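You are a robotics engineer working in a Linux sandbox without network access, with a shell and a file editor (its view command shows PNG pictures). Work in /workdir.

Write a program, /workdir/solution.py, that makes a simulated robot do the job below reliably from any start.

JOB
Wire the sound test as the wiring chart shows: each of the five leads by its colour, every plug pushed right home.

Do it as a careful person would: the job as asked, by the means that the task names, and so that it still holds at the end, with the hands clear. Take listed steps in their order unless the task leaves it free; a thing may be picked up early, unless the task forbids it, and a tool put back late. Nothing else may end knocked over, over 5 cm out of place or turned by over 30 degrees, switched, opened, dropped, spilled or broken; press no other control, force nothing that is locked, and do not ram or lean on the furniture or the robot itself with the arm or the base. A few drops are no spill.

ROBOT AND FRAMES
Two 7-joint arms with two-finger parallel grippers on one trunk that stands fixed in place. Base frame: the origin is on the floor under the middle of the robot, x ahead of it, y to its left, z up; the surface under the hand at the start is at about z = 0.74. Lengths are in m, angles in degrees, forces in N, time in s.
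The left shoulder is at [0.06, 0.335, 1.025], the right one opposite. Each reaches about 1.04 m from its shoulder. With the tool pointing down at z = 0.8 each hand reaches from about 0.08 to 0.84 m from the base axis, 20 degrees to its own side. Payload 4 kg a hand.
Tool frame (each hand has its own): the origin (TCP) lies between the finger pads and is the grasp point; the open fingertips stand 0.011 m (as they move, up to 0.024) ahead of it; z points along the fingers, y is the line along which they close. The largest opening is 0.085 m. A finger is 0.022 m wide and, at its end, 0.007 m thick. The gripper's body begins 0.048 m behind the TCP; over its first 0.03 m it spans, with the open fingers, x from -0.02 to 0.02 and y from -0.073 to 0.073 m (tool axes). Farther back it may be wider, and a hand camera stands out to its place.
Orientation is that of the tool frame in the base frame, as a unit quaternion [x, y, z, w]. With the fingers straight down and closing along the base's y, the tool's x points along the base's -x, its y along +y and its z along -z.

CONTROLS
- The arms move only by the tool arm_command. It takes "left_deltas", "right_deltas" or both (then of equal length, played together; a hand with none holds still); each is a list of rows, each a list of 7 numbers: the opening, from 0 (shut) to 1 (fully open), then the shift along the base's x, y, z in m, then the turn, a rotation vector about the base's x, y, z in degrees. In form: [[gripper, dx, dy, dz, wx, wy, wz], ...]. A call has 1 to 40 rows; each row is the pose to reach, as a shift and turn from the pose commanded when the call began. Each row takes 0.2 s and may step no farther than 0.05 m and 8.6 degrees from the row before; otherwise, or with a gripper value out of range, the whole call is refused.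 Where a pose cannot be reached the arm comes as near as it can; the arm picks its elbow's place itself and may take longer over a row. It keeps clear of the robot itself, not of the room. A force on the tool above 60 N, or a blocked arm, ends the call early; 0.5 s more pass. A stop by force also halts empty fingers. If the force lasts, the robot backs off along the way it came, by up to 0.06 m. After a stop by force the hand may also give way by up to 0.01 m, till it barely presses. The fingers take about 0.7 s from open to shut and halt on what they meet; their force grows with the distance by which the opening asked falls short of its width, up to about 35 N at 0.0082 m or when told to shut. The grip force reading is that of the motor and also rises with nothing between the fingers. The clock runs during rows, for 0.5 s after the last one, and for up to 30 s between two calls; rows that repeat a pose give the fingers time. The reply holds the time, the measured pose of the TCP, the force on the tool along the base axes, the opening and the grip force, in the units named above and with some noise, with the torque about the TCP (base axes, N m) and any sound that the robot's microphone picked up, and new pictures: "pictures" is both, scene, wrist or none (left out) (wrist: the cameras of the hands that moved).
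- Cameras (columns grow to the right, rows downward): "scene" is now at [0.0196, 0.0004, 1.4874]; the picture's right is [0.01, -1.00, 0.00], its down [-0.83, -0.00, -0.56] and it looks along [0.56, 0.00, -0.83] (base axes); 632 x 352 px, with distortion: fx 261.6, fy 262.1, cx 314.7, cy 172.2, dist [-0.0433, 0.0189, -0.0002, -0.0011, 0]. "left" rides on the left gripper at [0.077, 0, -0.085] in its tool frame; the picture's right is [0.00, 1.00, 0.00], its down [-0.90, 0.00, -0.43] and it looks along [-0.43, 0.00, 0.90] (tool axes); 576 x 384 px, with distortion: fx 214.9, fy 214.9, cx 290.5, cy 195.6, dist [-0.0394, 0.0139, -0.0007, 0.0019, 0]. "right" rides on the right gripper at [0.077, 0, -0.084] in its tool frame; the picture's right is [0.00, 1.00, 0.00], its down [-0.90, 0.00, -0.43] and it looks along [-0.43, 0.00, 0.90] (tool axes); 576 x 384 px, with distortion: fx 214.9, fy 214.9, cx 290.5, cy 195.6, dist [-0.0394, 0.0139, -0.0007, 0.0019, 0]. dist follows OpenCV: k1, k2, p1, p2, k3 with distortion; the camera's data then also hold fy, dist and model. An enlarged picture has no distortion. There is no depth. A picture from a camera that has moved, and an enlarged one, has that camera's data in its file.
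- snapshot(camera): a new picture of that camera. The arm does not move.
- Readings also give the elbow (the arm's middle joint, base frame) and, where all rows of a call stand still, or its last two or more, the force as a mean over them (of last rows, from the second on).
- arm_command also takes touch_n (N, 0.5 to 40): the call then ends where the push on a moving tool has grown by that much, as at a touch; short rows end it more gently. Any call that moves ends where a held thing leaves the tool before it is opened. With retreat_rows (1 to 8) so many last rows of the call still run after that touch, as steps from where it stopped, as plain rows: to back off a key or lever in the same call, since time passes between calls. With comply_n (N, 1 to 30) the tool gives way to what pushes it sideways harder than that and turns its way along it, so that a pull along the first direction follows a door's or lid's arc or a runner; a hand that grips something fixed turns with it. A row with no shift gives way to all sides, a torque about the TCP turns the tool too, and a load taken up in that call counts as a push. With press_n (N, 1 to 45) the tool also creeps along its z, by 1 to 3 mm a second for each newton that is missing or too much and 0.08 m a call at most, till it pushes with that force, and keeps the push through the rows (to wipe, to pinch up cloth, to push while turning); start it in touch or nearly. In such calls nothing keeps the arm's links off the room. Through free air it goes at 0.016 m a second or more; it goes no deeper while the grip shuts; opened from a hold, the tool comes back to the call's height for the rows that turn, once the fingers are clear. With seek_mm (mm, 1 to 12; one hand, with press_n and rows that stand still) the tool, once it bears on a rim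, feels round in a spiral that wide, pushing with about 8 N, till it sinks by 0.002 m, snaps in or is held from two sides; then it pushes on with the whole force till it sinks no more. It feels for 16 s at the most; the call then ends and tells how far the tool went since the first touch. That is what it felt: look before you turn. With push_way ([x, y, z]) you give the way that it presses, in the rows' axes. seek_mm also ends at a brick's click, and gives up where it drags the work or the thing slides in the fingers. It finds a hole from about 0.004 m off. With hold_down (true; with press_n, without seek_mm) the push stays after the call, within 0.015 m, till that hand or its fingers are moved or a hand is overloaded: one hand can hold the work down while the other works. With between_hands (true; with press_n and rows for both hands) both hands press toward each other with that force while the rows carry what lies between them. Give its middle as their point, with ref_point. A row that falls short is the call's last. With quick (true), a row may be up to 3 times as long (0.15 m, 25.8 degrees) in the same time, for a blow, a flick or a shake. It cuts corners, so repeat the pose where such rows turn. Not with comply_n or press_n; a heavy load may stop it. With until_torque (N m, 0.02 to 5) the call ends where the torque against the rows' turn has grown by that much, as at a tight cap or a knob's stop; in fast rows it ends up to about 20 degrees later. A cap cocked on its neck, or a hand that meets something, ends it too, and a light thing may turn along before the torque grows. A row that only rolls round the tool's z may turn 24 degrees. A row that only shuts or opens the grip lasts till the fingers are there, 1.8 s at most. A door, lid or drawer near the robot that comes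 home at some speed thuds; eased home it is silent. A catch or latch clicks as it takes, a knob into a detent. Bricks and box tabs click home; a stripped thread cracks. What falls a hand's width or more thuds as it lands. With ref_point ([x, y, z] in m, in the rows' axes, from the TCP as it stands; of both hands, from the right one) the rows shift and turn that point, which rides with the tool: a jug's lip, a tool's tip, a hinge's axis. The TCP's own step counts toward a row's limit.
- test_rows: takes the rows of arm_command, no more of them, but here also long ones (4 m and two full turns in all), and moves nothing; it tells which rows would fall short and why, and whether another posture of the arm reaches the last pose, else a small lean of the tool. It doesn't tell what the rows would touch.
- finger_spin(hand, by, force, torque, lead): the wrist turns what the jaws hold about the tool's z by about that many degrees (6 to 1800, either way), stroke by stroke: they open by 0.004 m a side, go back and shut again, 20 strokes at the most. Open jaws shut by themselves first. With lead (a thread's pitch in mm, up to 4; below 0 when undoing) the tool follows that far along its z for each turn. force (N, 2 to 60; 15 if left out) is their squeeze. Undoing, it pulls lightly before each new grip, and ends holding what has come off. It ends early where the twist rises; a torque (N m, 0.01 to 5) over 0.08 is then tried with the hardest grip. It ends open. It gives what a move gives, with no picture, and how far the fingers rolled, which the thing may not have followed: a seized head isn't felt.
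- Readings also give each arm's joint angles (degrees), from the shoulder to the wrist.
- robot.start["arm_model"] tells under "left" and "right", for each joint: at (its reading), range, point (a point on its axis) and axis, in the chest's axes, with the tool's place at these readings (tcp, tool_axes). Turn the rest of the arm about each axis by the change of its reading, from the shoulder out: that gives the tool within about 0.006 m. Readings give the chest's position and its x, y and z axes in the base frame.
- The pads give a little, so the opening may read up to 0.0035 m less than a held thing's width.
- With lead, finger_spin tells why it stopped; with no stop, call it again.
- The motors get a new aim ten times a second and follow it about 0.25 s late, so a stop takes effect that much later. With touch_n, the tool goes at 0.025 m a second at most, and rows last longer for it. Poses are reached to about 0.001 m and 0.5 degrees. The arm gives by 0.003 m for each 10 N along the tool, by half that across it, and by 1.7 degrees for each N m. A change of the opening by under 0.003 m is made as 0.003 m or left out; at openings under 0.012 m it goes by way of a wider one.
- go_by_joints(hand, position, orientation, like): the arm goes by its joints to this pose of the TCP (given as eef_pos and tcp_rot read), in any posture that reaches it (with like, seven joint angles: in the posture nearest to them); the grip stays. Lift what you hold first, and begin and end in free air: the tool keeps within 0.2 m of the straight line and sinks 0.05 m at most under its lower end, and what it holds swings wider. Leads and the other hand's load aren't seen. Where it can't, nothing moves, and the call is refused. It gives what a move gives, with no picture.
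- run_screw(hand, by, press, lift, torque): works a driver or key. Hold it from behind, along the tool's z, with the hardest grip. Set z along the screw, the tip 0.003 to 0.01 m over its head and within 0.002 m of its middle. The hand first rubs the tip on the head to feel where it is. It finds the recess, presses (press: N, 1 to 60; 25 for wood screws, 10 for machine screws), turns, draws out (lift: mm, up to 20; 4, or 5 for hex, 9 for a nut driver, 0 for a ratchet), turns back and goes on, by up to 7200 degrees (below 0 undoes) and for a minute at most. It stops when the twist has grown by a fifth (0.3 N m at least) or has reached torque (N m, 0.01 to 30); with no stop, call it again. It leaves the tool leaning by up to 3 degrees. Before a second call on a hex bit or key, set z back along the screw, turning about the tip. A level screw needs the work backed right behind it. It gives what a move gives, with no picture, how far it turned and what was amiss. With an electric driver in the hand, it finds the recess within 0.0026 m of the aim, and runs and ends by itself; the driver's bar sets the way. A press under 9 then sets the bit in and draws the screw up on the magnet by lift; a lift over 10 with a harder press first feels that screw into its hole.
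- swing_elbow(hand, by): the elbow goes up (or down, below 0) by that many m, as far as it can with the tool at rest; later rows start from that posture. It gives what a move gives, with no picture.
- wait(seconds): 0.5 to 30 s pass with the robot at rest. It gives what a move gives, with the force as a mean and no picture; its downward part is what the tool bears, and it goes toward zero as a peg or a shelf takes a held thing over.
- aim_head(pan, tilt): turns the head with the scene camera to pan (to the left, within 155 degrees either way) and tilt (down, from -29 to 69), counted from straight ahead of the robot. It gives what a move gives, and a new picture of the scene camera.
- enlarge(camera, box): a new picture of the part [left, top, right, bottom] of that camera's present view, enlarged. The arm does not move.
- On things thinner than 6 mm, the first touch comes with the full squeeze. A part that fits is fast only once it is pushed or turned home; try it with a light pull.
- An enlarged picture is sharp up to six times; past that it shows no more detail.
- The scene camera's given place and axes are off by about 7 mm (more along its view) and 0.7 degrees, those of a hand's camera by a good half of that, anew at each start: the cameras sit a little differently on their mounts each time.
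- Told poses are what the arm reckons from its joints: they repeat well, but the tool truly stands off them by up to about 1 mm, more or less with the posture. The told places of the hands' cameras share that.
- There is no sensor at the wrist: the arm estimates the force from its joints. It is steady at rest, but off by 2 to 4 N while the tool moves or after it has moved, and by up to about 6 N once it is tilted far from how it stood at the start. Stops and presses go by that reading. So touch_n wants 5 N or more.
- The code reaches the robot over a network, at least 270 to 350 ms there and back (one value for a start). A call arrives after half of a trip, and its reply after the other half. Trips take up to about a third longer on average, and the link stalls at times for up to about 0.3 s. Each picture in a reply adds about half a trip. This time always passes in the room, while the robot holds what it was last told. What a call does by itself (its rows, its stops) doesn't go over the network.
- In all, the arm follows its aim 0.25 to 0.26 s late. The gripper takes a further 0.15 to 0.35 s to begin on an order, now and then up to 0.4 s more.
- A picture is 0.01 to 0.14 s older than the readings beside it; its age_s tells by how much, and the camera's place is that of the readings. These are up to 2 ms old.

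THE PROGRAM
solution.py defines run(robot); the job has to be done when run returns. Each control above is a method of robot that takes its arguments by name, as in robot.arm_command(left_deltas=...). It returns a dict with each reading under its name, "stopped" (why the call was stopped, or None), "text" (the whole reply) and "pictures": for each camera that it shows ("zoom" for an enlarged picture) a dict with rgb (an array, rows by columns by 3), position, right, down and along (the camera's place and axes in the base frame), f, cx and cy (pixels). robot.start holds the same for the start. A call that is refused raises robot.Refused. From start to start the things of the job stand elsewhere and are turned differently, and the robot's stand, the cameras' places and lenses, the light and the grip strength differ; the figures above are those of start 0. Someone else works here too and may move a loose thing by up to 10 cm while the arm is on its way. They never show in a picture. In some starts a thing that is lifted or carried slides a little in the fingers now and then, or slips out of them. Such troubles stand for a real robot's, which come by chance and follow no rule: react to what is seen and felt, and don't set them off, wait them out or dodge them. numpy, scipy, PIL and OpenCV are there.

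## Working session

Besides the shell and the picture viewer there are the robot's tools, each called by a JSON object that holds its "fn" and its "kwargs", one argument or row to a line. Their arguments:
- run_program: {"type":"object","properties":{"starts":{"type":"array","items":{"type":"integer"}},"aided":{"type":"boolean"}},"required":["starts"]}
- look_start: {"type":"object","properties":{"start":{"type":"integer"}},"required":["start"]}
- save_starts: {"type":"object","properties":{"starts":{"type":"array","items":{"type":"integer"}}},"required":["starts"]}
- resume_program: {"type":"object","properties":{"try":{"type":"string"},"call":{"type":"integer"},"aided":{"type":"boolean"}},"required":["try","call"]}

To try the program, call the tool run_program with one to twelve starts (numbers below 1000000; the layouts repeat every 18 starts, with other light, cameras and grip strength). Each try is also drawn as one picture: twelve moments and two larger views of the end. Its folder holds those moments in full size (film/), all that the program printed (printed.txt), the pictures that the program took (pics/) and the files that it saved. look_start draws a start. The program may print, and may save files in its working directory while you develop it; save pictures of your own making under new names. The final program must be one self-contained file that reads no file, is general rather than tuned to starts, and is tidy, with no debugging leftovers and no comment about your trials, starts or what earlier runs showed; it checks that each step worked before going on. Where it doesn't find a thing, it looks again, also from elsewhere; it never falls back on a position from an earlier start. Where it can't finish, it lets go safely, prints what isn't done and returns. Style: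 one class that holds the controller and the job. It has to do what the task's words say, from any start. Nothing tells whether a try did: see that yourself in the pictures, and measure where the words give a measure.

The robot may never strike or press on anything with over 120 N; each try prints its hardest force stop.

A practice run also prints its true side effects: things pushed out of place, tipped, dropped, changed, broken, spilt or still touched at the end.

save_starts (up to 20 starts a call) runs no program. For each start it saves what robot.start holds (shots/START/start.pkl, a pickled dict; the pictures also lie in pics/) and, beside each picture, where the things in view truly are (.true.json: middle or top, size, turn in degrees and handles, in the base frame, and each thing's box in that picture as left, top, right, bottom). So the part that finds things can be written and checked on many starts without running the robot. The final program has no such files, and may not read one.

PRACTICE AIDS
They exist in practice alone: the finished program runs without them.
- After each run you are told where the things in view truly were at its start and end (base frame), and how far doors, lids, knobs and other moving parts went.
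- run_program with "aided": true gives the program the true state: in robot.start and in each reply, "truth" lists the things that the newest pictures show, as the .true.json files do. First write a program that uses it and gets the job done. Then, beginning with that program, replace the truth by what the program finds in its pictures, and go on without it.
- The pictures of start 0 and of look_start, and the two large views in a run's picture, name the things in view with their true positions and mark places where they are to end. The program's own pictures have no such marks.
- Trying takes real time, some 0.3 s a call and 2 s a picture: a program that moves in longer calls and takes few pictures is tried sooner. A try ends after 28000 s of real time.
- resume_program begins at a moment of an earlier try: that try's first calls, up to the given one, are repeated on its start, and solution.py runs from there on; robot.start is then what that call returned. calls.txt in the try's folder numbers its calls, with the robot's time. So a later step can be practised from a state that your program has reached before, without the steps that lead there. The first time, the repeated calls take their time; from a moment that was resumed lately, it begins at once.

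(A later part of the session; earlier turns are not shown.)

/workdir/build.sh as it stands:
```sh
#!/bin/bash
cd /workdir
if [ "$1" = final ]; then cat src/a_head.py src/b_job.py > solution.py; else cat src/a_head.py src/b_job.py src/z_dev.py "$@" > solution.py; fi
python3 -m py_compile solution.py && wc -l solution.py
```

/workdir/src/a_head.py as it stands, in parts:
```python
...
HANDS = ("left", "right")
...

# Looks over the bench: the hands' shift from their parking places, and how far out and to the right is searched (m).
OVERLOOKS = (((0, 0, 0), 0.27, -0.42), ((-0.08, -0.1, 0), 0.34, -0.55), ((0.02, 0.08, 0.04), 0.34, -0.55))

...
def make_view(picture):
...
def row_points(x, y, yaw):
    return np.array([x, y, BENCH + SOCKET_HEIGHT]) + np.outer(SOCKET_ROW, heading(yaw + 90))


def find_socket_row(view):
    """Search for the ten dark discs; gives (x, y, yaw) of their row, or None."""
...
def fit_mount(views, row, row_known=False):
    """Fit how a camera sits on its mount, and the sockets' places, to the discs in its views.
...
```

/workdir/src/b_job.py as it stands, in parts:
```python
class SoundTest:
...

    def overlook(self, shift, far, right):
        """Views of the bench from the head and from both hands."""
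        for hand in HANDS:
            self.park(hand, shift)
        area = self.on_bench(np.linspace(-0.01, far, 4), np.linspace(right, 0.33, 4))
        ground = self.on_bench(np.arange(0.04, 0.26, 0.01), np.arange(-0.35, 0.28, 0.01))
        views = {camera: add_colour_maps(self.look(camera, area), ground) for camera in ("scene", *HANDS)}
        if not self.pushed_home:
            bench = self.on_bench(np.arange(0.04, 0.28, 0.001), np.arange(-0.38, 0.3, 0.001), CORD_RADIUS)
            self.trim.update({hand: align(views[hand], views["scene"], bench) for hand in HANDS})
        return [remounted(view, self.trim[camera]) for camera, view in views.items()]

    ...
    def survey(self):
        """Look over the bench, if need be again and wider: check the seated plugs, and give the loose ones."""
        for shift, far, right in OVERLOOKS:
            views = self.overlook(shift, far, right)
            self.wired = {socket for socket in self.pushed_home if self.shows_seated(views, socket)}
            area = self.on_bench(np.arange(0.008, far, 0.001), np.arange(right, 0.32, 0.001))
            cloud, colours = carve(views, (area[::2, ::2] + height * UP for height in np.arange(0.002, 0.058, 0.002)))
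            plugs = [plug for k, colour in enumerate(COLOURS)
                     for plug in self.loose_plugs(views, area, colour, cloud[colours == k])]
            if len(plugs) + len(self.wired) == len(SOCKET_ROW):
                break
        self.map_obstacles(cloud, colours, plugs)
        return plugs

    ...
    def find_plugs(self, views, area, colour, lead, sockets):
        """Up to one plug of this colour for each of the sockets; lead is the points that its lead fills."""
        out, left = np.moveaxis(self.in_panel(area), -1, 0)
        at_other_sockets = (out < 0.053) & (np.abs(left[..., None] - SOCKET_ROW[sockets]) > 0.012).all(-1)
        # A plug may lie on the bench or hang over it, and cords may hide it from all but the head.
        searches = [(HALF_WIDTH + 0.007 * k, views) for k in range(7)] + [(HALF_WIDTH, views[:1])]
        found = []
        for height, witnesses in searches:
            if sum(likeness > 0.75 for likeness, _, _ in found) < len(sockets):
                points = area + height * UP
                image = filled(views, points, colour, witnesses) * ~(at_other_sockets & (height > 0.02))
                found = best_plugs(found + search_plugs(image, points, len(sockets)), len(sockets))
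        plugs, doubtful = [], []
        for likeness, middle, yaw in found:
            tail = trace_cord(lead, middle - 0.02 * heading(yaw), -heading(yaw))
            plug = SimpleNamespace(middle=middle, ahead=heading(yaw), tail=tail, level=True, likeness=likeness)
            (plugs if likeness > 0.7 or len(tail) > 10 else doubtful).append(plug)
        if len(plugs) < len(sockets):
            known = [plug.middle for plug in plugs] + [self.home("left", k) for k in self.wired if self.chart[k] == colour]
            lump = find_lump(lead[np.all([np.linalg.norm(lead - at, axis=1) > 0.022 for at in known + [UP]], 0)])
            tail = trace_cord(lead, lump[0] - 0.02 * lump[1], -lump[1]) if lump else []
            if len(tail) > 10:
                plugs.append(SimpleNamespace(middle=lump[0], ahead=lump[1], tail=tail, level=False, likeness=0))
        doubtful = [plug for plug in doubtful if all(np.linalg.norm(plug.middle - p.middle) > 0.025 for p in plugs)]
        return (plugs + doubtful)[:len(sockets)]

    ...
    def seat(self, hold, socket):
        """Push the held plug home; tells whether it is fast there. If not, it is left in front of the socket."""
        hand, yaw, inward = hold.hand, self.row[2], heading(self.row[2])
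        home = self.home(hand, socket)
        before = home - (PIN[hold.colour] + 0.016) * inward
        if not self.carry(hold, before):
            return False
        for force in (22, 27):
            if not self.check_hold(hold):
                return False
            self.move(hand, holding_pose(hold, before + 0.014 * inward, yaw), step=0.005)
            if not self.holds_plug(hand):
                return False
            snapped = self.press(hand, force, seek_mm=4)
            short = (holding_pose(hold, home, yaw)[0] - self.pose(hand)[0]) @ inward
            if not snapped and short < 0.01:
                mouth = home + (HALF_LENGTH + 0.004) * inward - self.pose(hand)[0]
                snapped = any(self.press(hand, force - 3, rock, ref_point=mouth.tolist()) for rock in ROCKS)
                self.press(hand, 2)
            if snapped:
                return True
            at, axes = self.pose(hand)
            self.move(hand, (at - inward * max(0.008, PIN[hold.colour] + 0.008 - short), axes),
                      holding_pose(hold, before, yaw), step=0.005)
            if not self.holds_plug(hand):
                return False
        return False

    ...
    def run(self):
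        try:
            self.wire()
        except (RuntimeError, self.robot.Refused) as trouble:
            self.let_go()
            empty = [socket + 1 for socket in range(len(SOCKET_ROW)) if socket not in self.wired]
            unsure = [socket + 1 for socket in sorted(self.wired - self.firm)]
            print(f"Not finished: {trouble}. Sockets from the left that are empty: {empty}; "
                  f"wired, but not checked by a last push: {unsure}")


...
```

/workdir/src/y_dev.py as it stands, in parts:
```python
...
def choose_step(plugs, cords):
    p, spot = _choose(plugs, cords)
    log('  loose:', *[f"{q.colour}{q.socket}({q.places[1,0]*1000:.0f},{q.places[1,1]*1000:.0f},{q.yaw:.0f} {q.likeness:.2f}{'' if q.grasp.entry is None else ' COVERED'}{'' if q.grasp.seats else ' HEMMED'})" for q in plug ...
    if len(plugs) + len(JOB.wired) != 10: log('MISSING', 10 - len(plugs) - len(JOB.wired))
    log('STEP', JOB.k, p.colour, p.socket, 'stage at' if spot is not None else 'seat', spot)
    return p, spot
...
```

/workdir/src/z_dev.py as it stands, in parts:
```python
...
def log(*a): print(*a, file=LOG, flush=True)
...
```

```bash
cd /workdir && cat > t_mover.py <<'EOF'
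import re,glob,sys,numpy as np
for f in sorted(glob.glob('runs/0[12]*_start*/log.txt')):
    prev=None; step=None; out=[]
    for l in open(f):
        if l.startswith('  loose:'):
            cur={m[0]:np.array([float(m[1]),float(m[2])]) for m in re.findall(r'(\w+\d)\((-?\d+),(-?\d+),',l)}
            if prev:
                for k in cur:
                    if k in prev and k[:-1]!=step[2] and np.linalg.norm(cur[k]-prev[k])>25: out.append(f'{step[1]}:{step[2]}->{k}{(cur[k]-prev[k]).astype(int).tolist()}')
                if not picked: out.append(f'{step[1]}:{step[2]} NOPICK '+' '.join(f'{k}{(cur[k]-prev[k]).astype(int).tolist()}' for k in cur if k in prev and k[:-1]==step[2]))
            prev=cur
        elif l.startswith('STEP'): step=l.split(); picked=False
        elif l.startswith('PICK'): picked=True
    if out: print(f.split('/')[1],*out[:8],sep=' | ')
EOF
python3 t_mover.py | cut -c1-330
```

```text
013_start1 | 2:yellow NOPICK yellow8[0, 0] | 3:yellow NOPICK yellow8[1, -1] | 4:yellow NOPICK yellow8[0, 0] | 5:yellow NOPICK yellow8[0, 0]
014_start23 | 4:yellow->green9[-2, 34] | 11:red->black2[-26, 17]
014_start28 | 26:red NOPICK red0[0, 0] | 27:red NOPICK red0[0, 0] | 28:red NOPICK red0[0, 0] | 29:red NOPICK red0[0, 0] | 30:red NOPICK red0[0, 0] | 43:red NOPICK red0[0, -1] | 44:red NOPICK red0[0, 0]
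014_start29 | 10:red->black2[-15, 25]
014_start30 | 2:red->blue5[-2, -54] | 5:blue->black1[-11, -53]
014_start34 | 19:red->black2[1, 27]
019_start34 | 5:red->blue5[16, 31]
019_start37 | 11:yellow->green7[-47, 21]
019_start38 | 8:yellow NOPICK yellow4[0, 0] | 9:yellow NOPICK yellow4[0, 0] | 10:yellow NOPICK yellow4[0, 0] | 16:yellow NOPICK yellow4[0, 0] | 17:yellow NOPICK yellow4[0, 0] | 18:yellow NOPICK yellow4[0, 0] | 19:yellow NOPICK yellow4[0, 0] | 20:yellow NOPICK yellow4[0, 0]
019_start39 | 5:black->red0[-31, -3]
019_start41 | 4:yellow->green9[-2, 34]
022_start41 | 3:yellow->green9[-3, 33] | 10:red->black2[-24, 19]
022_start52 | 8:red->blue5[18, 33]
023_start41 | 4:yellow->green9[-2, 33]
023_start45 | 4:yellow->green7[-3, 25]
023_start55 | 11:yellow->green7[-35, 36]
023_start57 | 7:red->black2[-24, -8] | 8:red->black2[20, 49]
023_start59 | 4:yellow->green9[-3, 34] | 11:red->black2[-21, 19]
```

```bash
cd /workdir && cp src/a_head.py tmp/a_head_v6.py && cp src/b_job.py tmp/b_job_v6.py && python3 - <<'EOF'
import re
a=open('src/a_head.py').read(); b=open('src/b_job.py').read(); d=open('src/y_dev.py').read()
def sub(s,x,y):
    assert s.count(x)==1,(s.count(x),x); return s.replace(x,y)
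a=sub(a,'''# Looks over the bench: the hands' shift from their parking places, and how far out and to the right is searched (m).
OVERLOOKS = (((0, 0, 0), 0.27, -0.42), ((-0.08, -0.1, 0), 0.34, -0.55), ((0.02, 0.08, 0.04), 0.34, -0.55))''',
'''# Looks over the bench: the hands' shift from their parking places, and how far out, right and left is searched (m).
OVERLOOKS = (((0, 0, 0), 0.27, -0.42, 0.32), ((-0.08, -0.1, 0), 0.34, -0.55, 0.32), ((0.02, 0.08, 0.04), 0.34, -0.55, 0.4))''')
b=sub(b,'def overlook(self, shift, far, right):','def overlook(self, shift, far, right, left):')
b=sub(b,'np.linspace(right, 0.33, 4))','np.linspace(right, left + 0.01, 4))')
b=sub(b,'''        for shift, far, right in OVERLOOKS:
            views = self.overlook(shift, far, right)''','''        for shift, far, right, left in OVERLOOKS:
            views = self.overlook(shift, far, right, left)''')
b=sub(b,'np.arange(right, 0.32, 0.001))','np.arange(right, left, 0.001))')
b=sub(b,', level=True, likeness=likeness)',', level=True)')
b=sub(b,', level=False, likeness=0))',', level=False))')
b=sub(b,'''"""Push the held plug home; tells whether it is fast there. If not, it is left in front of the socket."""''','''"""Push the held plug home, in two tries at most; tells whether it snapped in."""''')
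b=sub(b,'except (RuntimeError, self.robot.Refused) as trouble:','except (RuntimeError, ValueError, self.robot.Refused) as trouble:')
d=sub(d,' {q.likeness:.2f}',"{'' if q.level else ' LUMP'}")
open('src/a_head.py','w').write(a); open('src/b_job.py','w').write(b); open('src/y_dev.py','w').write(d)
EOF
./build.sh final; awk 'length>130{print FILENAME": "FNR": "length}' solution.py; python3 -m pyflakes solution.py 2>&1 | head; grep -n "print\|open(\|pickle\|truth" solution.py
```

```text
1262 solution.py
python3.13: No module named pyflakes
1257:            print(f"Not finished: {trouble}. Sockets from the left that are empty: {empty}; "
```

{"fn": "run_program", "kwargs": {
  "starts": [100,101,102,103,104,105,106,107,108,109,110,111],
  "aided": false
}}

```text
start 100: the program ran to its end; ended at 548 s after 271 calls; force stops 0; side effects: none; picture: runs/024_start100/film.png
truly, at the start (base frame, m): red lead middle [0.442, 0.064, 0.743]; red plug middle [0.565, 0.094, 0.747], turned -88.0 degrees; red plug middle [0.566, 0.04, 0.747], turned -88.0 degrees; black lead middle [0.411, 0.232, 0.743]; black plug middle [0.526, 0.18, 0.747], turned -126.0 degrees; black plug middle [0.494, 0.137, 0.747], turned -127.0 degrees; yellow lead middle [0.458, -0.163, 0.743]; yellow plug middle [0.58, -0.136, 0.747], turned -90.0 degrees; yellow plug middle [0.581, -0.19, 0.747], turned -90.0 degrees; blue lead middle [0.479, -0.019, 0.743]; blue plug middle [0.602, -0.043, 0.747], turned -113.0 degrees; blue plug middle [0.581, -0.093, 0.747], turned -113.0 degrees; green lead middle [0.459, -0.258, 0.743]; green plug middle [0.58, -0.226, 0.747], turned -88.0 degrees; green plug middle [0.582, -0.28, 0.747], turned -88.0 degrees; pressure peg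 middle [0.488, -0.5, 0.769], turned -90.0 degrees
truly, at the end (base frame, m): red lead middle [0.544, 0.132, 0.762]; red plug middle [0.66, 0.22, 0.78], turned -90.0 degrees; red plug middle [0.66, 0.045, 0.78], turned -90.0 degrees; black lead middle [0.54, 0.148, 0.759]; black plug middle [0.66, 0.17, 0.78], turned -90.0 degrees; black plug middle [0.66, 0.095, 0.78], turned -90.0 degrees; yellow lead middle [0.551, -0.116, 0.759]; yellow plug middle [0.659, -0.005, 0.78], turned -90.0 degrees; yellow plug middle [0.659, -0.227, 0.78], turned -90.0 degrees; blue lead middle [0.538, -0.093, 0.76]; blue plug middle [0.659, -0.055, 0.78], turned -90.0 degrees; blue plug middle [0.659, -0.127, 0.78], turned -90.0 degrees; green lead middle [0.541, -0.246, 0.76]; green plug middle [0.659, -0.177, 0.78], turned -90.0 degrees; green plug middle [0.659, -0.31, 0.78], turned -90.0 degrees; pressure peg middle [0.534, -0.5, 0.769], turned -90.0 degrees

start 101: the program ran to its end; ended at 112 s after 37 calls; force stops 0; side effects: none; picture: runs/024_start101/film.png
truly, at the start (base frame, m): red lead middle [0.461, 0.224, 0.744]; red plug middle [0.588, 0.209, 0.747], turned -110.0 degrees; red plug middle [0.568, 0.158, 0.747], turned -106.0 degrees; black lead middle [0.438, 0.23, 0.744]; black plug middle [0.523, 0.32, 0.747], turned -61.0 degrees; black plug middle [0.559, 0.278, 0.747], turned -56.0 degrees; yellow lead middle [0.473, -0.019, 0.745]; yellow plug middle [0.601, -0.035, 0.747], turned -106.0 degrees; yellow plug middle [0.575, -0.083, 0.747], turned -105.0 degrees; blue lead middle [0.481, 0.036, 0.743]; blue plug middle [0.589, 0.099, 0.747], turned -72.0 degrees; blue plug middle [0.606, 0.048, 0.747], turned -75.0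 degrees; green lead middle [0.461, -0.17, 0.743]; green plug middle [0.587, -0.168, 0.747], turned -101.0 degrees; green plug middle [0.576, -0.221, 0.747], turned -101.0 degrees; pressure peg middle [0.488, -0.4, 0.769], turned -90.0 degrees
truly, at the end (base frame, m): red lead middle [0.461, 0.224, 0.744]; red plug middle [0.588, 0.209, 0.747], turned -110.0 degrees; red plug middle [0.568, 0.158, 0.747], turned -106.0 degrees; black lead middle [0.438, 0.23, 0.744]; black plug middle [0.523, 0.32, 0.747], turned -61.0 degrees; black plug middle [0.559, 0.278, 0.747], turned -56.0 degrees; yellow lead middle [0.473, -0.019, 0.745]; yellow plug middle [0.601, -0.035, 0.747], turned -106.0 degrees; yellow plug middle [0.575, -0.083, 0.747], turned -105.0 degrees; blue lead middle [0.481, 0.036, 0.743]; blue plug middle [0.589, 0.099, 0.747], turned -72.0 degrees; blue plug middle [0.606, 0.048, 0.747], turned -75.0 degrees; green lead middle [0.461, -0.17, 0.743]; green plug middle [0.587, -0.168, 0.747], turned -101.0 degrees; green plug middle [0.576, -0.221, 0.747], turned -101.0 degrees; pressure peg middle [0.534, -0.4, 0.769], turned -90.0 degrees
Not finished: no loose plug is to be seen. Sockets from the left that are empty: [1, 2, 3, 4, 5, 6, 7, 8, 9, 10]; wired, but not checked by a last push: []

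start 102: the program ran to its end; ended at 587 s after 285 calls; force stops 0; side effects: none; picture: runs/024_start102/film.png
truly, at the start (base frame, m): red lead middle [0.34, 0.118, 0.743]; red plug middle [0.459, 0.161, 0.747], turned -82.0 degrees; red plug middle [0.466, 0.108, 0.747], turned -82.0 degrees; black lead middle [0.351, 0.256, 0.743]; black plug middle [0.466, 0.309, 0.747], turned -78.0 degrees; black plug middle [0.478, 0.256, 0.747], turned -78.0 degrees; yellow lead middle [0.385, -0.076, 0.743]; yellow plug middle [0.51, -0.062, 0.747], turned -96.0 degrees; yellow plug middle [0.504, -0.116, 0.747], turned -96.0 degrees; blue lead middle [0.378, 0.031, 0.743]; blue plug middle [0.499, 0.066, 0.747], turned -87.0 degrees; blue plug middle [0.502, 0.012, 0.747], turned -87.0 degrees; green lead middle [0.361, -0.216, 0.743]; green plug middle [0.485, -0.2, 0.747], turned -95.0 degrees; green plug middle [0.48, -0.253, 0.747], turned -95.0 degrees; wiring chart middle [0.836, 0.019, 0.879], turned -88.0 degrees
truly, at the end (base frame, m): red lead middle [0.444, 0.181, 0.759]; red plug middle [0.56, 0.27, 0.78], turned -90.0 degrees; red plug middle [0.56, 0.095, 0.78], turned -90.0 degrees; black lead middle [0.438, 0.179, 0.76]; black plug middle [0.56, 0.22, 0.78], turned -90.0 degrees; black plug middle [0.56, 0.145, 0.78], turned -90.0 degrees; yellow lead middle [0.468, -0.065, 0.766]; yellow plug middle [0.559, -0.177, 0.78], turned -90.0 degrees; yellow plug middle [0.559, 0.045, 0.78], turned -90.0 degrees; blue lead middle [0.439, -0.048, 0.758]; blue plug middle [0.559, -0.005, 0.78], turned -90.0 degrees; blue plug middle [0.559, -0.077, 0.78], turned -90.0 degrees; green lead middle [0.441, -0.195, 0.76];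 green plug middle [0.559, -0.127, 0.78], turned -90.0 degrees; green plug middle [0.559, -0.26, 0.78], turned -90.0 degrees; pressure peg middle [0.434, -0.45, 0.769], turned -90.0 degrees

start 103: the program ran to its end; ended at 550 s after 272 calls; force stops 0; side effects: none; picture: runs/024_start103/film.png
truly, at the start (base frame, m): red lead middle [0.367, 0.146, 0.743]; red plug middle [0.489, 0.182, 0.747], turned -86.0 degrees; red plug middle [0.493, 0.128, 0.747], turned -86.0 degrees; black lead middle [0.366, 0.293, 0.743]; black plug middle [0.492, 0.281, 0.747], turned -108.0 degrees; black plug middle [0.476, 0.229, 0.747], turned -108.0 degrees; yellow lead middle [0.359, -0.101, 0.743]; yellow plug middle [0.485, -0.094, 0.747], turned -100.0 degrees; yellow plug middle [0.476, -0.148, 0.747], turned -100.0 degrees; blue lead middle [0.327, 0.041, 0.743]; blue plug middle [0.452, 0.043, 0.747], turned -101.0 degrees; blue plug middle [0.442, -0.01, 0.747], turned -101.0 degrees; green lead middle [0.397, -0.189, 0.743]; green plug middle [0.521, -0.212, 0.747], turned -113.0 degrees; green plug middle [0.5, -0.262, 0.747], turned -113.0 degrees; pressure peg middle [0.434, -0.45, 0.769], turned -90.0 degrees
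truly, at the end (base frame, m): red lead middle [0.444, 0.181, 0.76]; red plug middle [0.56, 0.27, 0.78], turned -90.0 degrees; red plug middle [0.56, 0.095, 0.78], turned -90.0 degrees; black lead middle [0.439, 0.192, 0.759]; black plug middle [0.56, 0.22, 0.78], turned -90.0 degrees; black plug middle [0.56, 0.145, 0.78], turned -90.0 degrees; yellow lead middle [0.451, -0.067, 0.762]; yellow plug middle [0.559, 0.045, 0.78], turned -90.0 degrees; yellow plug middle [0.559, -0.177, 0.78], turned -90.0 degrees; blue lead middle [0.44, -0.027, 0.759]; blue plug middle [0.559, -0.005, 0.78], turned -90.0 degrees; blue plug middle [0.559, -0.077, 0.78], turned -90.0 degrees; green lead middle [0.441, -0.192, 0.76]; green plug middle [0.559, -0.127, 0.78], turned -90.0 degrees; green plug middle [0.559, -0.26, 0.78], turned -90.0 degrees; pressure peg middle [0.434, -0.45, 0.769], turned -90.0 degrees

start 104: the program ran to its end; ended at 532 s after 258 calls; force stops 0; side effects: none; picture: runs/024_start104/film.png
truly, at the start (base frame, m): red lead middle [0.374, 0.139, 0.743]; red plug middle [0.501, 0.132, 0.747], turned -105.0 degrees; red plug middle [0.486, 0.08, 0.747], turned -105.0 degrees; black lead middle [0.343, 0.226, 0.743]; black plug middle [0.454, 0.287, 0.747], turned -73.0 degrees; black plug middle [0.469, 0.235, 0.747], turned -74.0 degrees; yellow lead middle [0.349, -0.103, 0.743]; yellow plug middle [0.473, -0.116, 0.747], turned -108.0 degrees; yellow plug middle [0.457, -0.167, 0.747], turned -108.0 degrees; blue lead middle [0.352, -0.018, 0.743]; blue plug middle [0.473, 0.018, 0.747], turned -86.0 degrees; blue plug middle [0.477, -0.036, 0.747], turned -86.0 degrees; green lead middle [0.4, -0.272, 0.743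]; green plug middle [0.523, -0.244, 0.747], turned -90.0 degrees; green plug middle [0.523, -0.298, 0.747], turned -90.0 degrees; pressure peg middle [0.48, -0.45, 0.769], turned -90.0 degrees
truly, at the end (base frame, m): red lead middle [0.444, 0.182, 0.762]; red plug middle [0.56, 0.27, 0.78], turned -90.0 degrees; red plug middle [0.56, 0.095, 0.78], turned -90.0 degrees; black lead middle [0.44, 0.199, 0.759]; black plug middle [0.56, 0.22, 0.78], turned -90.0 degrees; black plug middle [0.56, 0.145, 0.78], turned -90.0 degrees; yellow lead middle [0.45, -0.066, 0.763]; yellow plug middle [0.559, 0.045, 0.78], turned -90.0 degrees; yellow plug middle [0.559, -0.177, 0.78], turned -90.0 degrees; blue lead middle [0.439, -0.049, 0.758]; blue plug middle [0.559, -0.005, 0.78], turned -90.0 degrees; blue plug middle [0.559, -0.077, 0.78], turned -90.0 degrees; green lead middle [0.441, -0.19, 0.76]; green plug middle [0.559, -0.127, 0.78], turned -90.0 degrees; green plug middle [0.559, -0.26, 0.78], turned -90.0 degrees; pressure peg middle [0.434, -0.45, 0.769], turned -90.0 degrees

start 105: the program ran to its end; ended at 571 s after 283 calls; force stops 0; side effects: none; picture: runs/024_start105/film.png
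truly, at the start (base frame, m): red lead middle [0.486, 0.135, 0.743]; red plug middle [0.603, 0.183, 0.747], turned -80.0 degrees; red plug middle [0.613, 0.13, 0.747], turned -80.0 degrees; black lead middle [0.439, 0.263, 0.743]; black plug middle [0.561, 0.297, 0.747], turned -87.0 degrees; black plug middle [0.564, 0.243, 0.747], turned -87.0 degrees; yellow lead middle [0.489, -0.156, 0.743]; yellow plug middle [0.607, -0.116, 0.747], turned -84.0 degrees; yellow plug middle [0.613, -0.169, 0.747], turned -84.0 degrees; blue lead middle [0.471, 0.002, 0.743]; blue plug middle [0.584, 0.056, 0.747], turned -77.0 degrees; blue plug middle [0.596, 0.004, 0.747], turned -77.0 degrees; green lead middle [0.418, -0.233, 0.743]; green plug middle [0.542, -0.213, 0.747], turned -93.0 degrees; green plug middle [0.539, -0.267, 0.747], turned -93.0 degrees; pressure peg middle [0.488, -0.45, 0.769], turned -90.0 degrees
truly, at the end (base frame, m): red lead middle [0.544, 0.18, 0.759]; red plug middle [0.66, 0.27, 0.78], turned -90.0 degrees; red plug middle [0.66, 0.095, 0.78], turned -90.0 degrees; black lead middle [0.538, 0.179, 0.76]; black plug middle [0.66, 0.22, 0.78], turned -90.0 degrees; black plug middle [0.66, 0.145, 0.78], turned -90.0 degrees; yellow lead middle [0.551, -0.069, 0.76]; yellow plug middle [0.659, 0.045, 0.78], turned -90.0 degrees; yellow plug middle [0.659, -0.177, 0.78], turned -90.0 degrees; blue lead middle [0.548, -0.061, 0.777]; blue plug middle [0.659, -0.005, 0.78], turned -90.0 degrees; blue plug middle [0.659, -0.077, 0.78], turned -90.0 degrees; green lead middle [0.541, -0.195, 0.76]; green plug middle [0.659, -0.127, 0.78], turned -90.0 degrees; green plug middle [0.659, -0.26, 0.78], turned -90.0 degrees; pressure peg middle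 [0.534, -0.45, 0.769], turned -90.0 degrees

start 106: the program ran to its end; ended at 537 s after 270 calls; force stops 0; side effects: none; picture: runs/024_start106/film.png
truly, at the start (base frame, m): red lead middle [0.398, 0.081, 0.744]; red plug middle [0.518, 0.123, 0.747], turned -82.0 degrees; red plug middle [0.523, 0.069, 0.747], turned -85.0 degrees; black lead middle [0.364, 0.255, 0.743]; black plug middle [0.49, 0.265, 0.747], turned -98.0 degrees; black plug middle [0.483, 0.212, 0.747], turned -98.0 degrees; yellow lead middle [0.317, -0.1, 0.743]; yellow plug middle [0.441, -0.08, 0.747], turned -94.0 degrees; yellow plug middle [0.437, -0.134, 0.747], turned -94.0 degrees; blue lead middle [0.353, 0.018, 0.743]; blue plug middle [0.478, 0.027, 0.747], turned -97.0 degrees; blue plug middle [0.472, -0.026, 0.747], turned -100.0 degrees; green lead middle [0.391, -0.234, 0.743]; green plug middle [0.515, -0.254, 0.747], turned -112.0 degrees; green plug middle [0.495, -0.304, 0.747], turned -112.0 degrees; pressure peg middle [0.526, -0.45, 0.769], turned -90.0 degrees
truly, at the end (base frame, m): red lead middle [0.47, 0.134, 0.767]; red plug middle [0.56, 0.27, 0.78], turned -90.0 degrees; red plug middle [0.56, 0.095, 0.78], turned -90.0 degrees; black lead middle [0.441, 0.178, 0.755]; black plug middle [0.56, 0.22, 0.78], turned -90.0 degrees; black plug middle [0.56, 0.145, 0.78], turned -90.0 degrees; yellow lead middle [0.451, -0.065, 0.761]; yellow plug middle [0.559, 0.045, 0.78], turned -90.0 degrees; yellow plug middle [0.559, -0.177, 0.78], turned -90.0 degrees; blue lead middle [0.446, -0.014, 0.758]; blue plug middle [0.559, -0.005, 0.78], turned -90.0 degrees; blue plug middle [0.559, -0.077, 0.78], turned -90.0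 degrees; green lead middle [0.441, -0.192, 0.76]; green plug middle [0.559, -0.127, 0.78], turned -90.0 degrees; green plug middle [0.559, -0.26, 0.78], turned -90.0 degrees; pressure peg middle [0.434, -0.45, 0.769], turned -90.0 degrees

start 107: the program ran to its end; ended at 575 s after 289 calls; force stops 0; side effects: none; picture: runs/024_start107/film.png
truly, at the start (base frame, m): red lead middle [0.359, 0.007, 0.744]; red plug middle [0.47, 0.055, 0.747], turned -81.0 degrees; red plug middle [0.49, 0.007, 0.747], turned -83.0 degrees; black lead middle [0.368, 0.121, 0.743]; black plug middle [0.486, 0.166, 0.747], turned -81.0 degrees; black plug middle [0.494, 0.113, 0.747], turned -81.0 degrees; yellow lead middle [0.364, -0.159, 0.743]; yellow plug middle [0.489, -0.162, 0.747], turned -103.0 degrees; yellow plug middle [0.476, -0.214, 0.747], turned -104.0 degrees; blue lead middle [0.349, -0.046, 0.744]; blue plug middle [0.473, -0.061, 0.747], turned -109.0 degrees; blue plug middle [0.456, -0.112, 0.747], turned -109.0 degrees; green lead middle [0.358, -0.341, 0.743]; green plug middle [0.462, -0.272, 0.747], turned -69.0 degrees; green plug middle [0.482, -0.322, 0.747], turned -69.0 degrees; pressure peg middle [0.434, -0.55, 0.769], turned -90.0 degrees
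truly, at the end (base frame, m): red lead middle [0.448, 0.062, 0.761]; red plug middle [0.56, 0.17, 0.78], turned -90.0 degrees; red plug middle [0.56, -0.005, 0.78], turned -90.0 degrees; black lead middle [0.438, 0.081, 0.76]; black plug middle [0.56, 0.12, 0.78], turned -90.0 degrees; black plug middle [0.56, 0.045, 0.78], turned -90.0 degrees; yellow lead middle [0.451, -0.166, 0.76]; yellow plug middle [0.559, -0.055, 0.78], turned -90.0 degrees; yellow plug middle [0.559, -0.277, 0.78], turned -90.0 degrees; blue lead middle [0.465, -0.084, 0.762]; blue plug middle [0.559, -0.105, 0.78], turned -90.0 degrees; blue plug middle [0.559, -0.177, 0.78], turned -90.0 degrees; green lead middle [0.441, -0.291, 0.76]; green plug middle [0.559, -0.227, 0.78], turned -90.0 degrees; green plug middle [0.559, -0.36, 0.78], turned -90.0 degrees; pressure peg middle [0.434, -0.55, 0.769], turned -90.0 degrees

start 108: the program ran to its end; ended at 592 s after 295 calls; force stops 0; side effects: none; picture: runs/024_start108/film.png
truly, at the start (base frame, m): red lead middle [0.441, 0.183, 0.743]; red plug middle [0.557, 0.132, 0.747], turned -126.0 degrees; red plug middle [0.525, 0.088, 0.747], turned -126.0 degrees; black lead middle [0.393, 0.279, 0.743]; black plug middle [0.519, 0.277, 0.747], turned -103.0 degrees; black plug middle [0.507, 0.225, 0.747], turned -103.0 degrees; yellow lead middle [0.371, -0.143, 0.743]; yellow plug middle [0.474, -0.07, 0.747], turned -67.0 degrees; yellow plug middle [0.494, -0.12, 0.747], turned -67.0 degrees; blue lead middle [0.45, -0.031, 0.743]; blue plug middle [0.558, 0.019, 0.747], turned -67.0 degrees; blue plug middle [0.58, -0.031, 0.747], turned -67.0 degrees; green lead middle [0.361, -0.302, 0.743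]; green plug middle [0.447, -0.21, 0.747], turned -56.0 degrees; green plug middle [0.477, -0.255, 0.747], turned -56.0 degrees; pressure peg middle [0.438, -0.45, 0.769], turned -90.0 degrees
truly, at the end (base frame, m): red lead middle [0.494, 0.182, 0.762]; red plug middle [0.61, 0.27, 0.78], turned -90.0 degrees; red plug middle [0.61, 0.095, 0.78], turned -90.0 degrees; black lead middle [0.491, 0.199, 0.759]; black plug middle [0.61, 0.22, 0.78], turned -90.0 degrees; black plug middle [0.61, 0.145, 0.78], turned -90.0 degrees; yellow lead middle [0.501, -0.067, 0.762]; yellow plug middle [0.609, 0.045, 0.78], turned -90.0 degrees; yellow plug middle [0.609, -0.177, 0.78], turned -90.0 degrees; blue lead middle [0.489, -0.042, 0.758]; blue plug middle [0.609, -0.005, 0.78], turned -90.0 degrees; blue plug middle [0.609, -0.077, 0.78], turned -90.0 degrees; green lead middle [0.491, -0.192, 0.76]; green plug middle [0.609, -0.127, 0.78], turned -90.0 degrees; green plug middle [0.609, -0.26, 0.78], turned -90.0 degrees; pressure peg middle [0.484, -0.45, 0.769], turned -90.0 degrees

start 109: the program ran to its end; ended at 555 s after 271 calls; force stops 0; side effects: none; picture: runs/024_start109/film.png
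truly, at the start (base frame, m): red lead middle [0.43, 0.072, 0.743]; red plug middle [0.554, 0.096, 0.747], turned -91.0 degrees; red plug middle [0.553, 0.042, 0.747], turned -91.0 degrees; black lead middle [0.409, 0.232, 0.743]; black plug middle [0.534, 0.253, 0.747], turned -93.0 degrees; black plug middle [0.531, 0.199, 0.747], turned -93.0 degrees; yellow lead middle [0.398, -0.184, 0.744]; yellow plug middle [0.505, -0.123, 0.747], turned -71.0 degrees; yellow plug middle [0.522, -0.164, 0.747], turned -73.0 degrees; blue lead middle [0.393, -0.007, 0.743]; blue plug middle [0.518, -0.019, 0.747], turned -108.0 degrees; blue plug middle [0.502, -0.07, 0.747], turned -108.0 degrees; green lead middle [0.397, -0.235, 0.743]; green plug middle [0.522, -0.22, 0.747], turned -96.0 degrees; green plug middle [0.516, -0.274, 0.747], turned -96.0 degrees; pressure peg middle [0.438, -0.5, 0.769], turned -90.0 degrees
truly, at the end (base frame, m): red lead middle [0.494, 0.132, 0.761]; red plug middle [0.61, 0.22, 0.78], turned -90.0 degrees; red plug middle [0.61, 0.045, 0.78], turned -90.0 degrees; black lead middle [0.489, 0.129, 0.759]; black plug middle [0.61, 0.17, 0.78], turned -90.0 degrees; black plug middle [0.61, 0.095, 0.78], turned -90.0 degrees; yellow lead middle [0.501, -0.117, 0.761]; yellow plug middle [0.609, -0.005, 0.78], turned -90.0 degrees; yellow plug middle [0.609, -0.227, 0.78], turned -90.0 degrees; blue lead middle [0.49, -0.075, 0.759]; blue plug middle [0.609, -0.055, 0.78], turned -90.0 degrees; blue plug middle [0.609, -0.127, 0.78], turned -90.0 degrees; green lead middle [0.491, -0.246, 0.76]; green plug middle [0.609, -0.177, 0.78], turned -90.0 degrees; green plug middle [0.609, -0.31, 0.78], turned -90.0 degrees; pressure peg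 middle [0.484, -0.5, 0.769], turned -90.0 degrees

start 110: the program ran to its end; ended at 562 s after 271 calls; force stops 0; side effects: none; picture: runs/024_start110/film.png
truly, at the start (base frame, m): red lead middle [0.356, 0.227, 0.743]; red plug middle [0.482, 0.225, 0.747], turned -103.0 degrees; red plug middle [0.47, 0.172, 0.747], turned -103.0 degrees; black lead middle [0.354, 0.31, 0.743]; black plug middle [0.478, 0.338, 0.747], turned -89.0 degrees; black plug middle [0.478, 0.284, 0.747], turned -89.0 degrees; yellow lead middle [0.38, 0.013, 0.743]; yellow plug middle [0.499, -0.035, 0.747], turned -122.0 degrees; yellow plug middle [0.463, -0.076, 0.747], turned -122.0 degrees; blue lead middle [0.388, 0.075, 0.744]; blue plug middle [0.507, 0.108, 0.747], turned -84.0 degrees; blue plug middle [0.514, 0.057, 0.747], turned -88.0 degrees; green lead middle [0.32, -0.181, 0.743]; green plug middle [0.444, -0.161, 0.747], turned -93.0 degrees; green plug middle [0.441, -0.215, 0.747], turned -93.0 degrees; pressure peg middle [0.434, -0.4, 0.769], turned -90.0 degrees
truly, at the end (base frame, m): red lead middle [0.444, 0.23, 0.76]; red plug middle [0.56, 0.32, 0.78], turned -90.0 degrees; red plug middle [0.56, 0.145, 0.78], turned -90.0 degrees; black lead middle [0.439, 0.235, 0.759]; black plug middle [0.56, 0.27, 0.78], turned -90.0 degrees; black plug middle [0.56, 0.195, 0.78], turned -90.0 degrees; yellow lead middle [0.451, -0.017, 0.762]; yellow plug middle [0.559, 0.095, 0.78], turned -90.0 degrees; yellow plug middle [0.559, -0.127, 0.78], turned -90.0 degrees; blue lead middle [0.44, 0.024, 0.759]; blue plug middle [0.559, 0.045, 0.78], turned -90.0 degrees; blue plug middle [0.559, -0.027, 0.78], turned -90.0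 degrees; green lead middle [0.441, -0.142, 0.76]; green plug middle [0.559, -0.077, 0.78], turned -90.0 degrees; green plug middle [0.559, -0.21, 0.78], turned -90.0 degrees; pressure peg middle [0.434, -0.4, 0.769], turned -90.0 degrees

start 111: the program ran to its end; ended at 721 s after 345 calls; force stops 0; side effects: none; picture: runs/024_start111/film.png
truly, at the start (base frame, m): red lead middle [0.318, 0.09, 0.743]; red plug middle [0.437, 0.133, 0.747], turned -77.0 degrees; red plug middle [0.444, 0.08, 0.747], turned -86.0 degrees; black lead middle [0.33, 0.163, 0.744]; black plug middle [0.42, 0.253, 0.747], turned -57.0 degrees; black plug middle [0.447, 0.207, 0.747], turned -59.0 degrees; yellow lead middle [0.303, -0.11, 0.743]; yellow plug middle [0.428, -0.113, 0.747], turned -104.0 degrees; yellow plug middle [0.415, -0.166, 0.747], turned -104.0 degrees; blue lead middle [0.293, -0.001, 0.743]; blue plug middle [0.42, 0.008, 0.747], turned -95.0 degrees; blue plug middle [0.408, -0.043, 0.747], turned -103.0 degrees; green lead middle [0.354, -0.385, 0.743]; green plug middle [0.441, -0.295, 0.747], turned -57.0 degrees; green plug middle [0.471, -0.34, 0.747], turned -57.0 degrees
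truly, at the end (base frame, m): red lead middle [0.396, 0.128, 0.76]; red plug middle [0.51, 0.22, 0.78], turned -90.0 degrees; red plug middle [0.51, 0.045, 0.78], turned -90.0 degrees; black lead middle [0.404, 0.168, 0.766]; black plug middle [0.51, 0.17, 0.78], turned -90.0 degrees; black plug middle [0.51, 0.095, 0.78], turned -90.0 degrees; yellow lead middle [0.401, -0.116, 0.76]; yellow plug middle [0.509, -0.005, 0.78], turned -90.0 degrees; yellow plug middle [0.509, -0.227, 0.78], turned -90.0 degrees; blue lead middle [0.389, -0.089, 0.759]; blue plug middle [0.509, -0.055, 0.78], turned -90.0 degrees; blue plug middle [0.509, -0.127, 0.78], turned -90.0 degrees; green lead middle [0.391, -0.241, 0.76]; green plug middle [0.509, -0.177, 0.78], turned -90.0 degrees; green plug middle [0.509, -0.31, 0.78], turned -90.0 degrees; pressure peg middle [0.384, -0.5, 0.769], turned -90.0 degrees
```

```bash
cd /workdir && cat runs/024_start101/calls.txt | cut -c1-150; ls runs/024_start101/pics | grep png | tr '\n' ' '; python3 - <<'EOF'
import cv2,glob,numpy as np
fs=sorted(glob.glob('runs/024_start101/pics/*.png'))
fs=[f for f in fs if 'zoom' in f or 'scene' in f][1:]
ims=[cv2.imread(f) for f in fs]
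print([(f.split('/')[-1],i.shape) for f,i in zip(fs,ims)])
ims=[cv2.resize(i,(480,int(480*i.shape[0]/i.shape[1]))) for i in ims]
H=max(i.shape[0] for i in ims); M=np.zeros((H*((len(ims)+2)//3),1440,3),np.uint8)
for k,i in enumerate(ims): M[k//3*H:k//3*H+i.shape[0],k%3*480:k%3*480+480]=i
cv2.imwrite('tmp/m.png',M)
EOF
```

```text
1 16.3 s go_by_joints
2 21.3 s go_by_joints
3 23.0 s aim_head
4 24.1 s enlarge
5 26.9 s arm_command
6 28.8 s arm_command
7 31.2 s arm_command
8 34.6 s arm_command
9 37.2 s arm_command
10 41.3 s arm_command
11 44.5 s arm_command
12 46.4 s arm_command
13 48.8 s arm_command
14 52.3 s arm_command
15 55.0 s arm_command
16 58.0 s arm_command
17 59.8 s arm_command
18 62.3 s arm_command
19 65.7 s arm_command
20 68.3 s arm_command
21 73.0 s arm_command
22 73.4 s enlarge
23 74.1 s enlarge
24 74.6 s enlarge
25 75.2 s enlarge
26 81.9 s arm_command
27 83.8 s arm_command
28 84.2 s enlarge
29 84.7 s enlarge
30 85.3 s enlarge
31 95.7 s arm_command
32 98.0 s arm_command
33 98.3 s enlarge
34 98.9 s enlarge
35 99.5 s enlarge
36 110.0 s arm_command
37 111.9 s arm_command
000_left.png 000_right.png 000_scene.png 004_scene.png 005_zoom.png 006_left.png 007_left.png 009_left.png 010_left.png 012_left.png 015_right.png 016_right.png 018_right.png 019_right.png 021_right.png 022_right.png 024_right.png 025_right.png 026_right.png 028_right.png 031_zoom.png 032_zoom.png 033_zoom.png 034_zoom.png 038_zoom.png 039_zoom.png 040_zoom.png 044_zoom.png 045_zoom.png 046_zoom.png [('004_scene.png', (352, 632, 3)), ('005_zoom.png', (351, 632, 3)), ('031_zoom.png', (351, 632, 3)), ('032_zoom.png', (351, 632, 3)), ('033_zoom.png', (384, 576, 3)), ('034_zoom.png', (384, 576, 3)), ('038_zoom.png', (351, 632, 3)), ('039_zoom.png', (384, 576, 3)), ('040_zoom.png', (384, 576, 3)), ('044_zoom.png',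 (351, 632, 3)), ('045_zoom.png', (384, 576, 3)), ('046_zoom.png', (384, 576, 3))]
```

View /workdir/tmp/m.png

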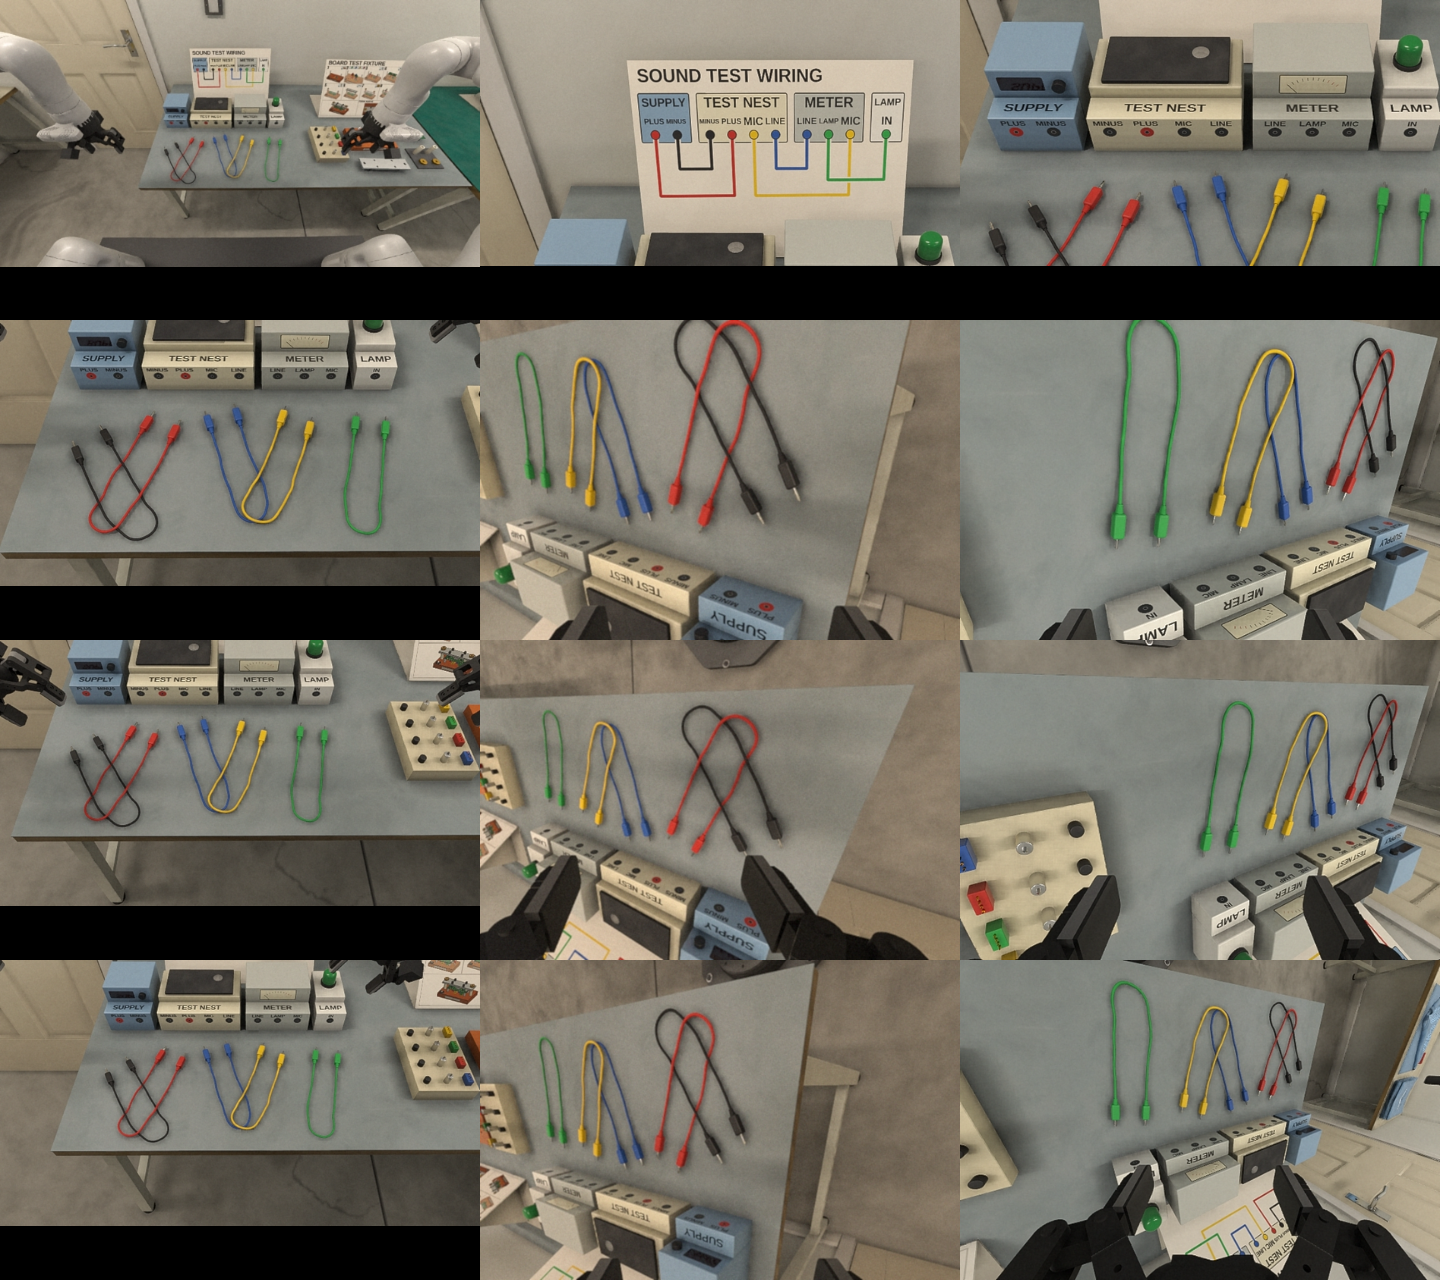

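```bash
cd /workdir && cat runs/024_start101/pics/015_right.json | tr -d ' \n' | cut -c1-700; echo; cat > t_replay.py <<'EOF'
exec(open('src/a_head.py').read())
import json,glob,sys,os
np.set_printoptions(precision=4,suppress=True,linewidth=200)
def load(f):
    j=json.load(open(f[:-4]+'.json')); j['rgb']=cv2.imread(f)[...,::-1].copy(); return make_view(j)
def files(d,kind): return sorted(f for f in glob.glob(f'{d}/pics/*_{kind}.png') if not os.path.basename(f).startswith('000'))
if __name__=='__main__':
  for d in sys.argv[1:]:
    row=find_socket_row(load(files(d,'scene')[-1])); print(d,np.array(row))
    for hand in HANDS:
        V=[load(f) for f in files(d,hand)]
        for n in range(5,len(V)+1,5):
            fit=fit_mount(V[:n],row)
            if fit is None: print(' ',hand,n,None); continue
            print(' ',hand,n,'mm',np.round(fit[0][:3]*1000,1),'deg',np.round(np.degrees(fit[0][3:]),2),fit[2],round(fit[3]*1000,2),'row',np.round((fit[1]-row_points(0,0,0)).mean(0)*1000,1))
EOF
python3 t_replay.py runs/024_start101 runs/024_start100 runs/024_start105
```

```text
{"position":[0.4824,-0.0648,0.922],"right":[0.0049,1.0,-0.0022],"down":[0.7592,-0.0023,0.6507],"along":[0.6507,-0.0048,-0.7593],"f":214.9,"cx":290.5,"cy":195.6,"fy":214.9,"dist":[-0.0394,0.0139,-0.0007,0.0019,0],"model":"radial","age_s":0.04}

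runs/024_start101 [0.678 0.104 0.   ]
  left 5 mm [-2.7 -0.1  1.7] deg [-0.29  0.3  -0.11] [5 4 2 4 5 2 0 0 0 0] 0.09 row [671.9  77.2   0. ]
  right 5 mm [ 0.9 -3.  -8.5] deg [ 0.45 -0.22  0.17] [0 1 0 0 5 5 0 4 5 0] 0.18 row [672.6 128.4   0.2]
  right 10 mm [ 0.7 -3.  -8.1] deg [ 0.5  -0.26  0.16] [ 0  2  0  1  5 10  0  6  9  0] 0.18 row [672.9 128.3   0.2]
runs/024_start100 [ 0.662 -0.02   0.5  ]
  left 5 mm [2.9 2.1 7.5] deg [ 0.16  0.3  -0.18] [4 5 4 3 5 5 1 1 1 0] 0.06 row [672.3 -22.   -0.1]
  right 5 mm [ 4.   2.  -0.5] deg [ 0.34 -0.19  0.45] [1 1 0 2 5 3 3 4 5 1] 0.07 row [672.5 -22.4  -0.2]
runs/024_start105 [0.672 0.032 0.   ]
  left 5 mm [2.3 3.8 1. ] deg [0.13 0.04 0.29] [4 5 4 2 5 5 0 1 1 0] 0.05 row [672.7  28.2   0.2]
  right 5 mm [ 3.9  2.8 -1.3] deg [ 0.34 -0.28 -0.5 ] [1 1 1 3 5 4 3 4 5 1] 0.08 row [673.1  28.2   0.1]
```

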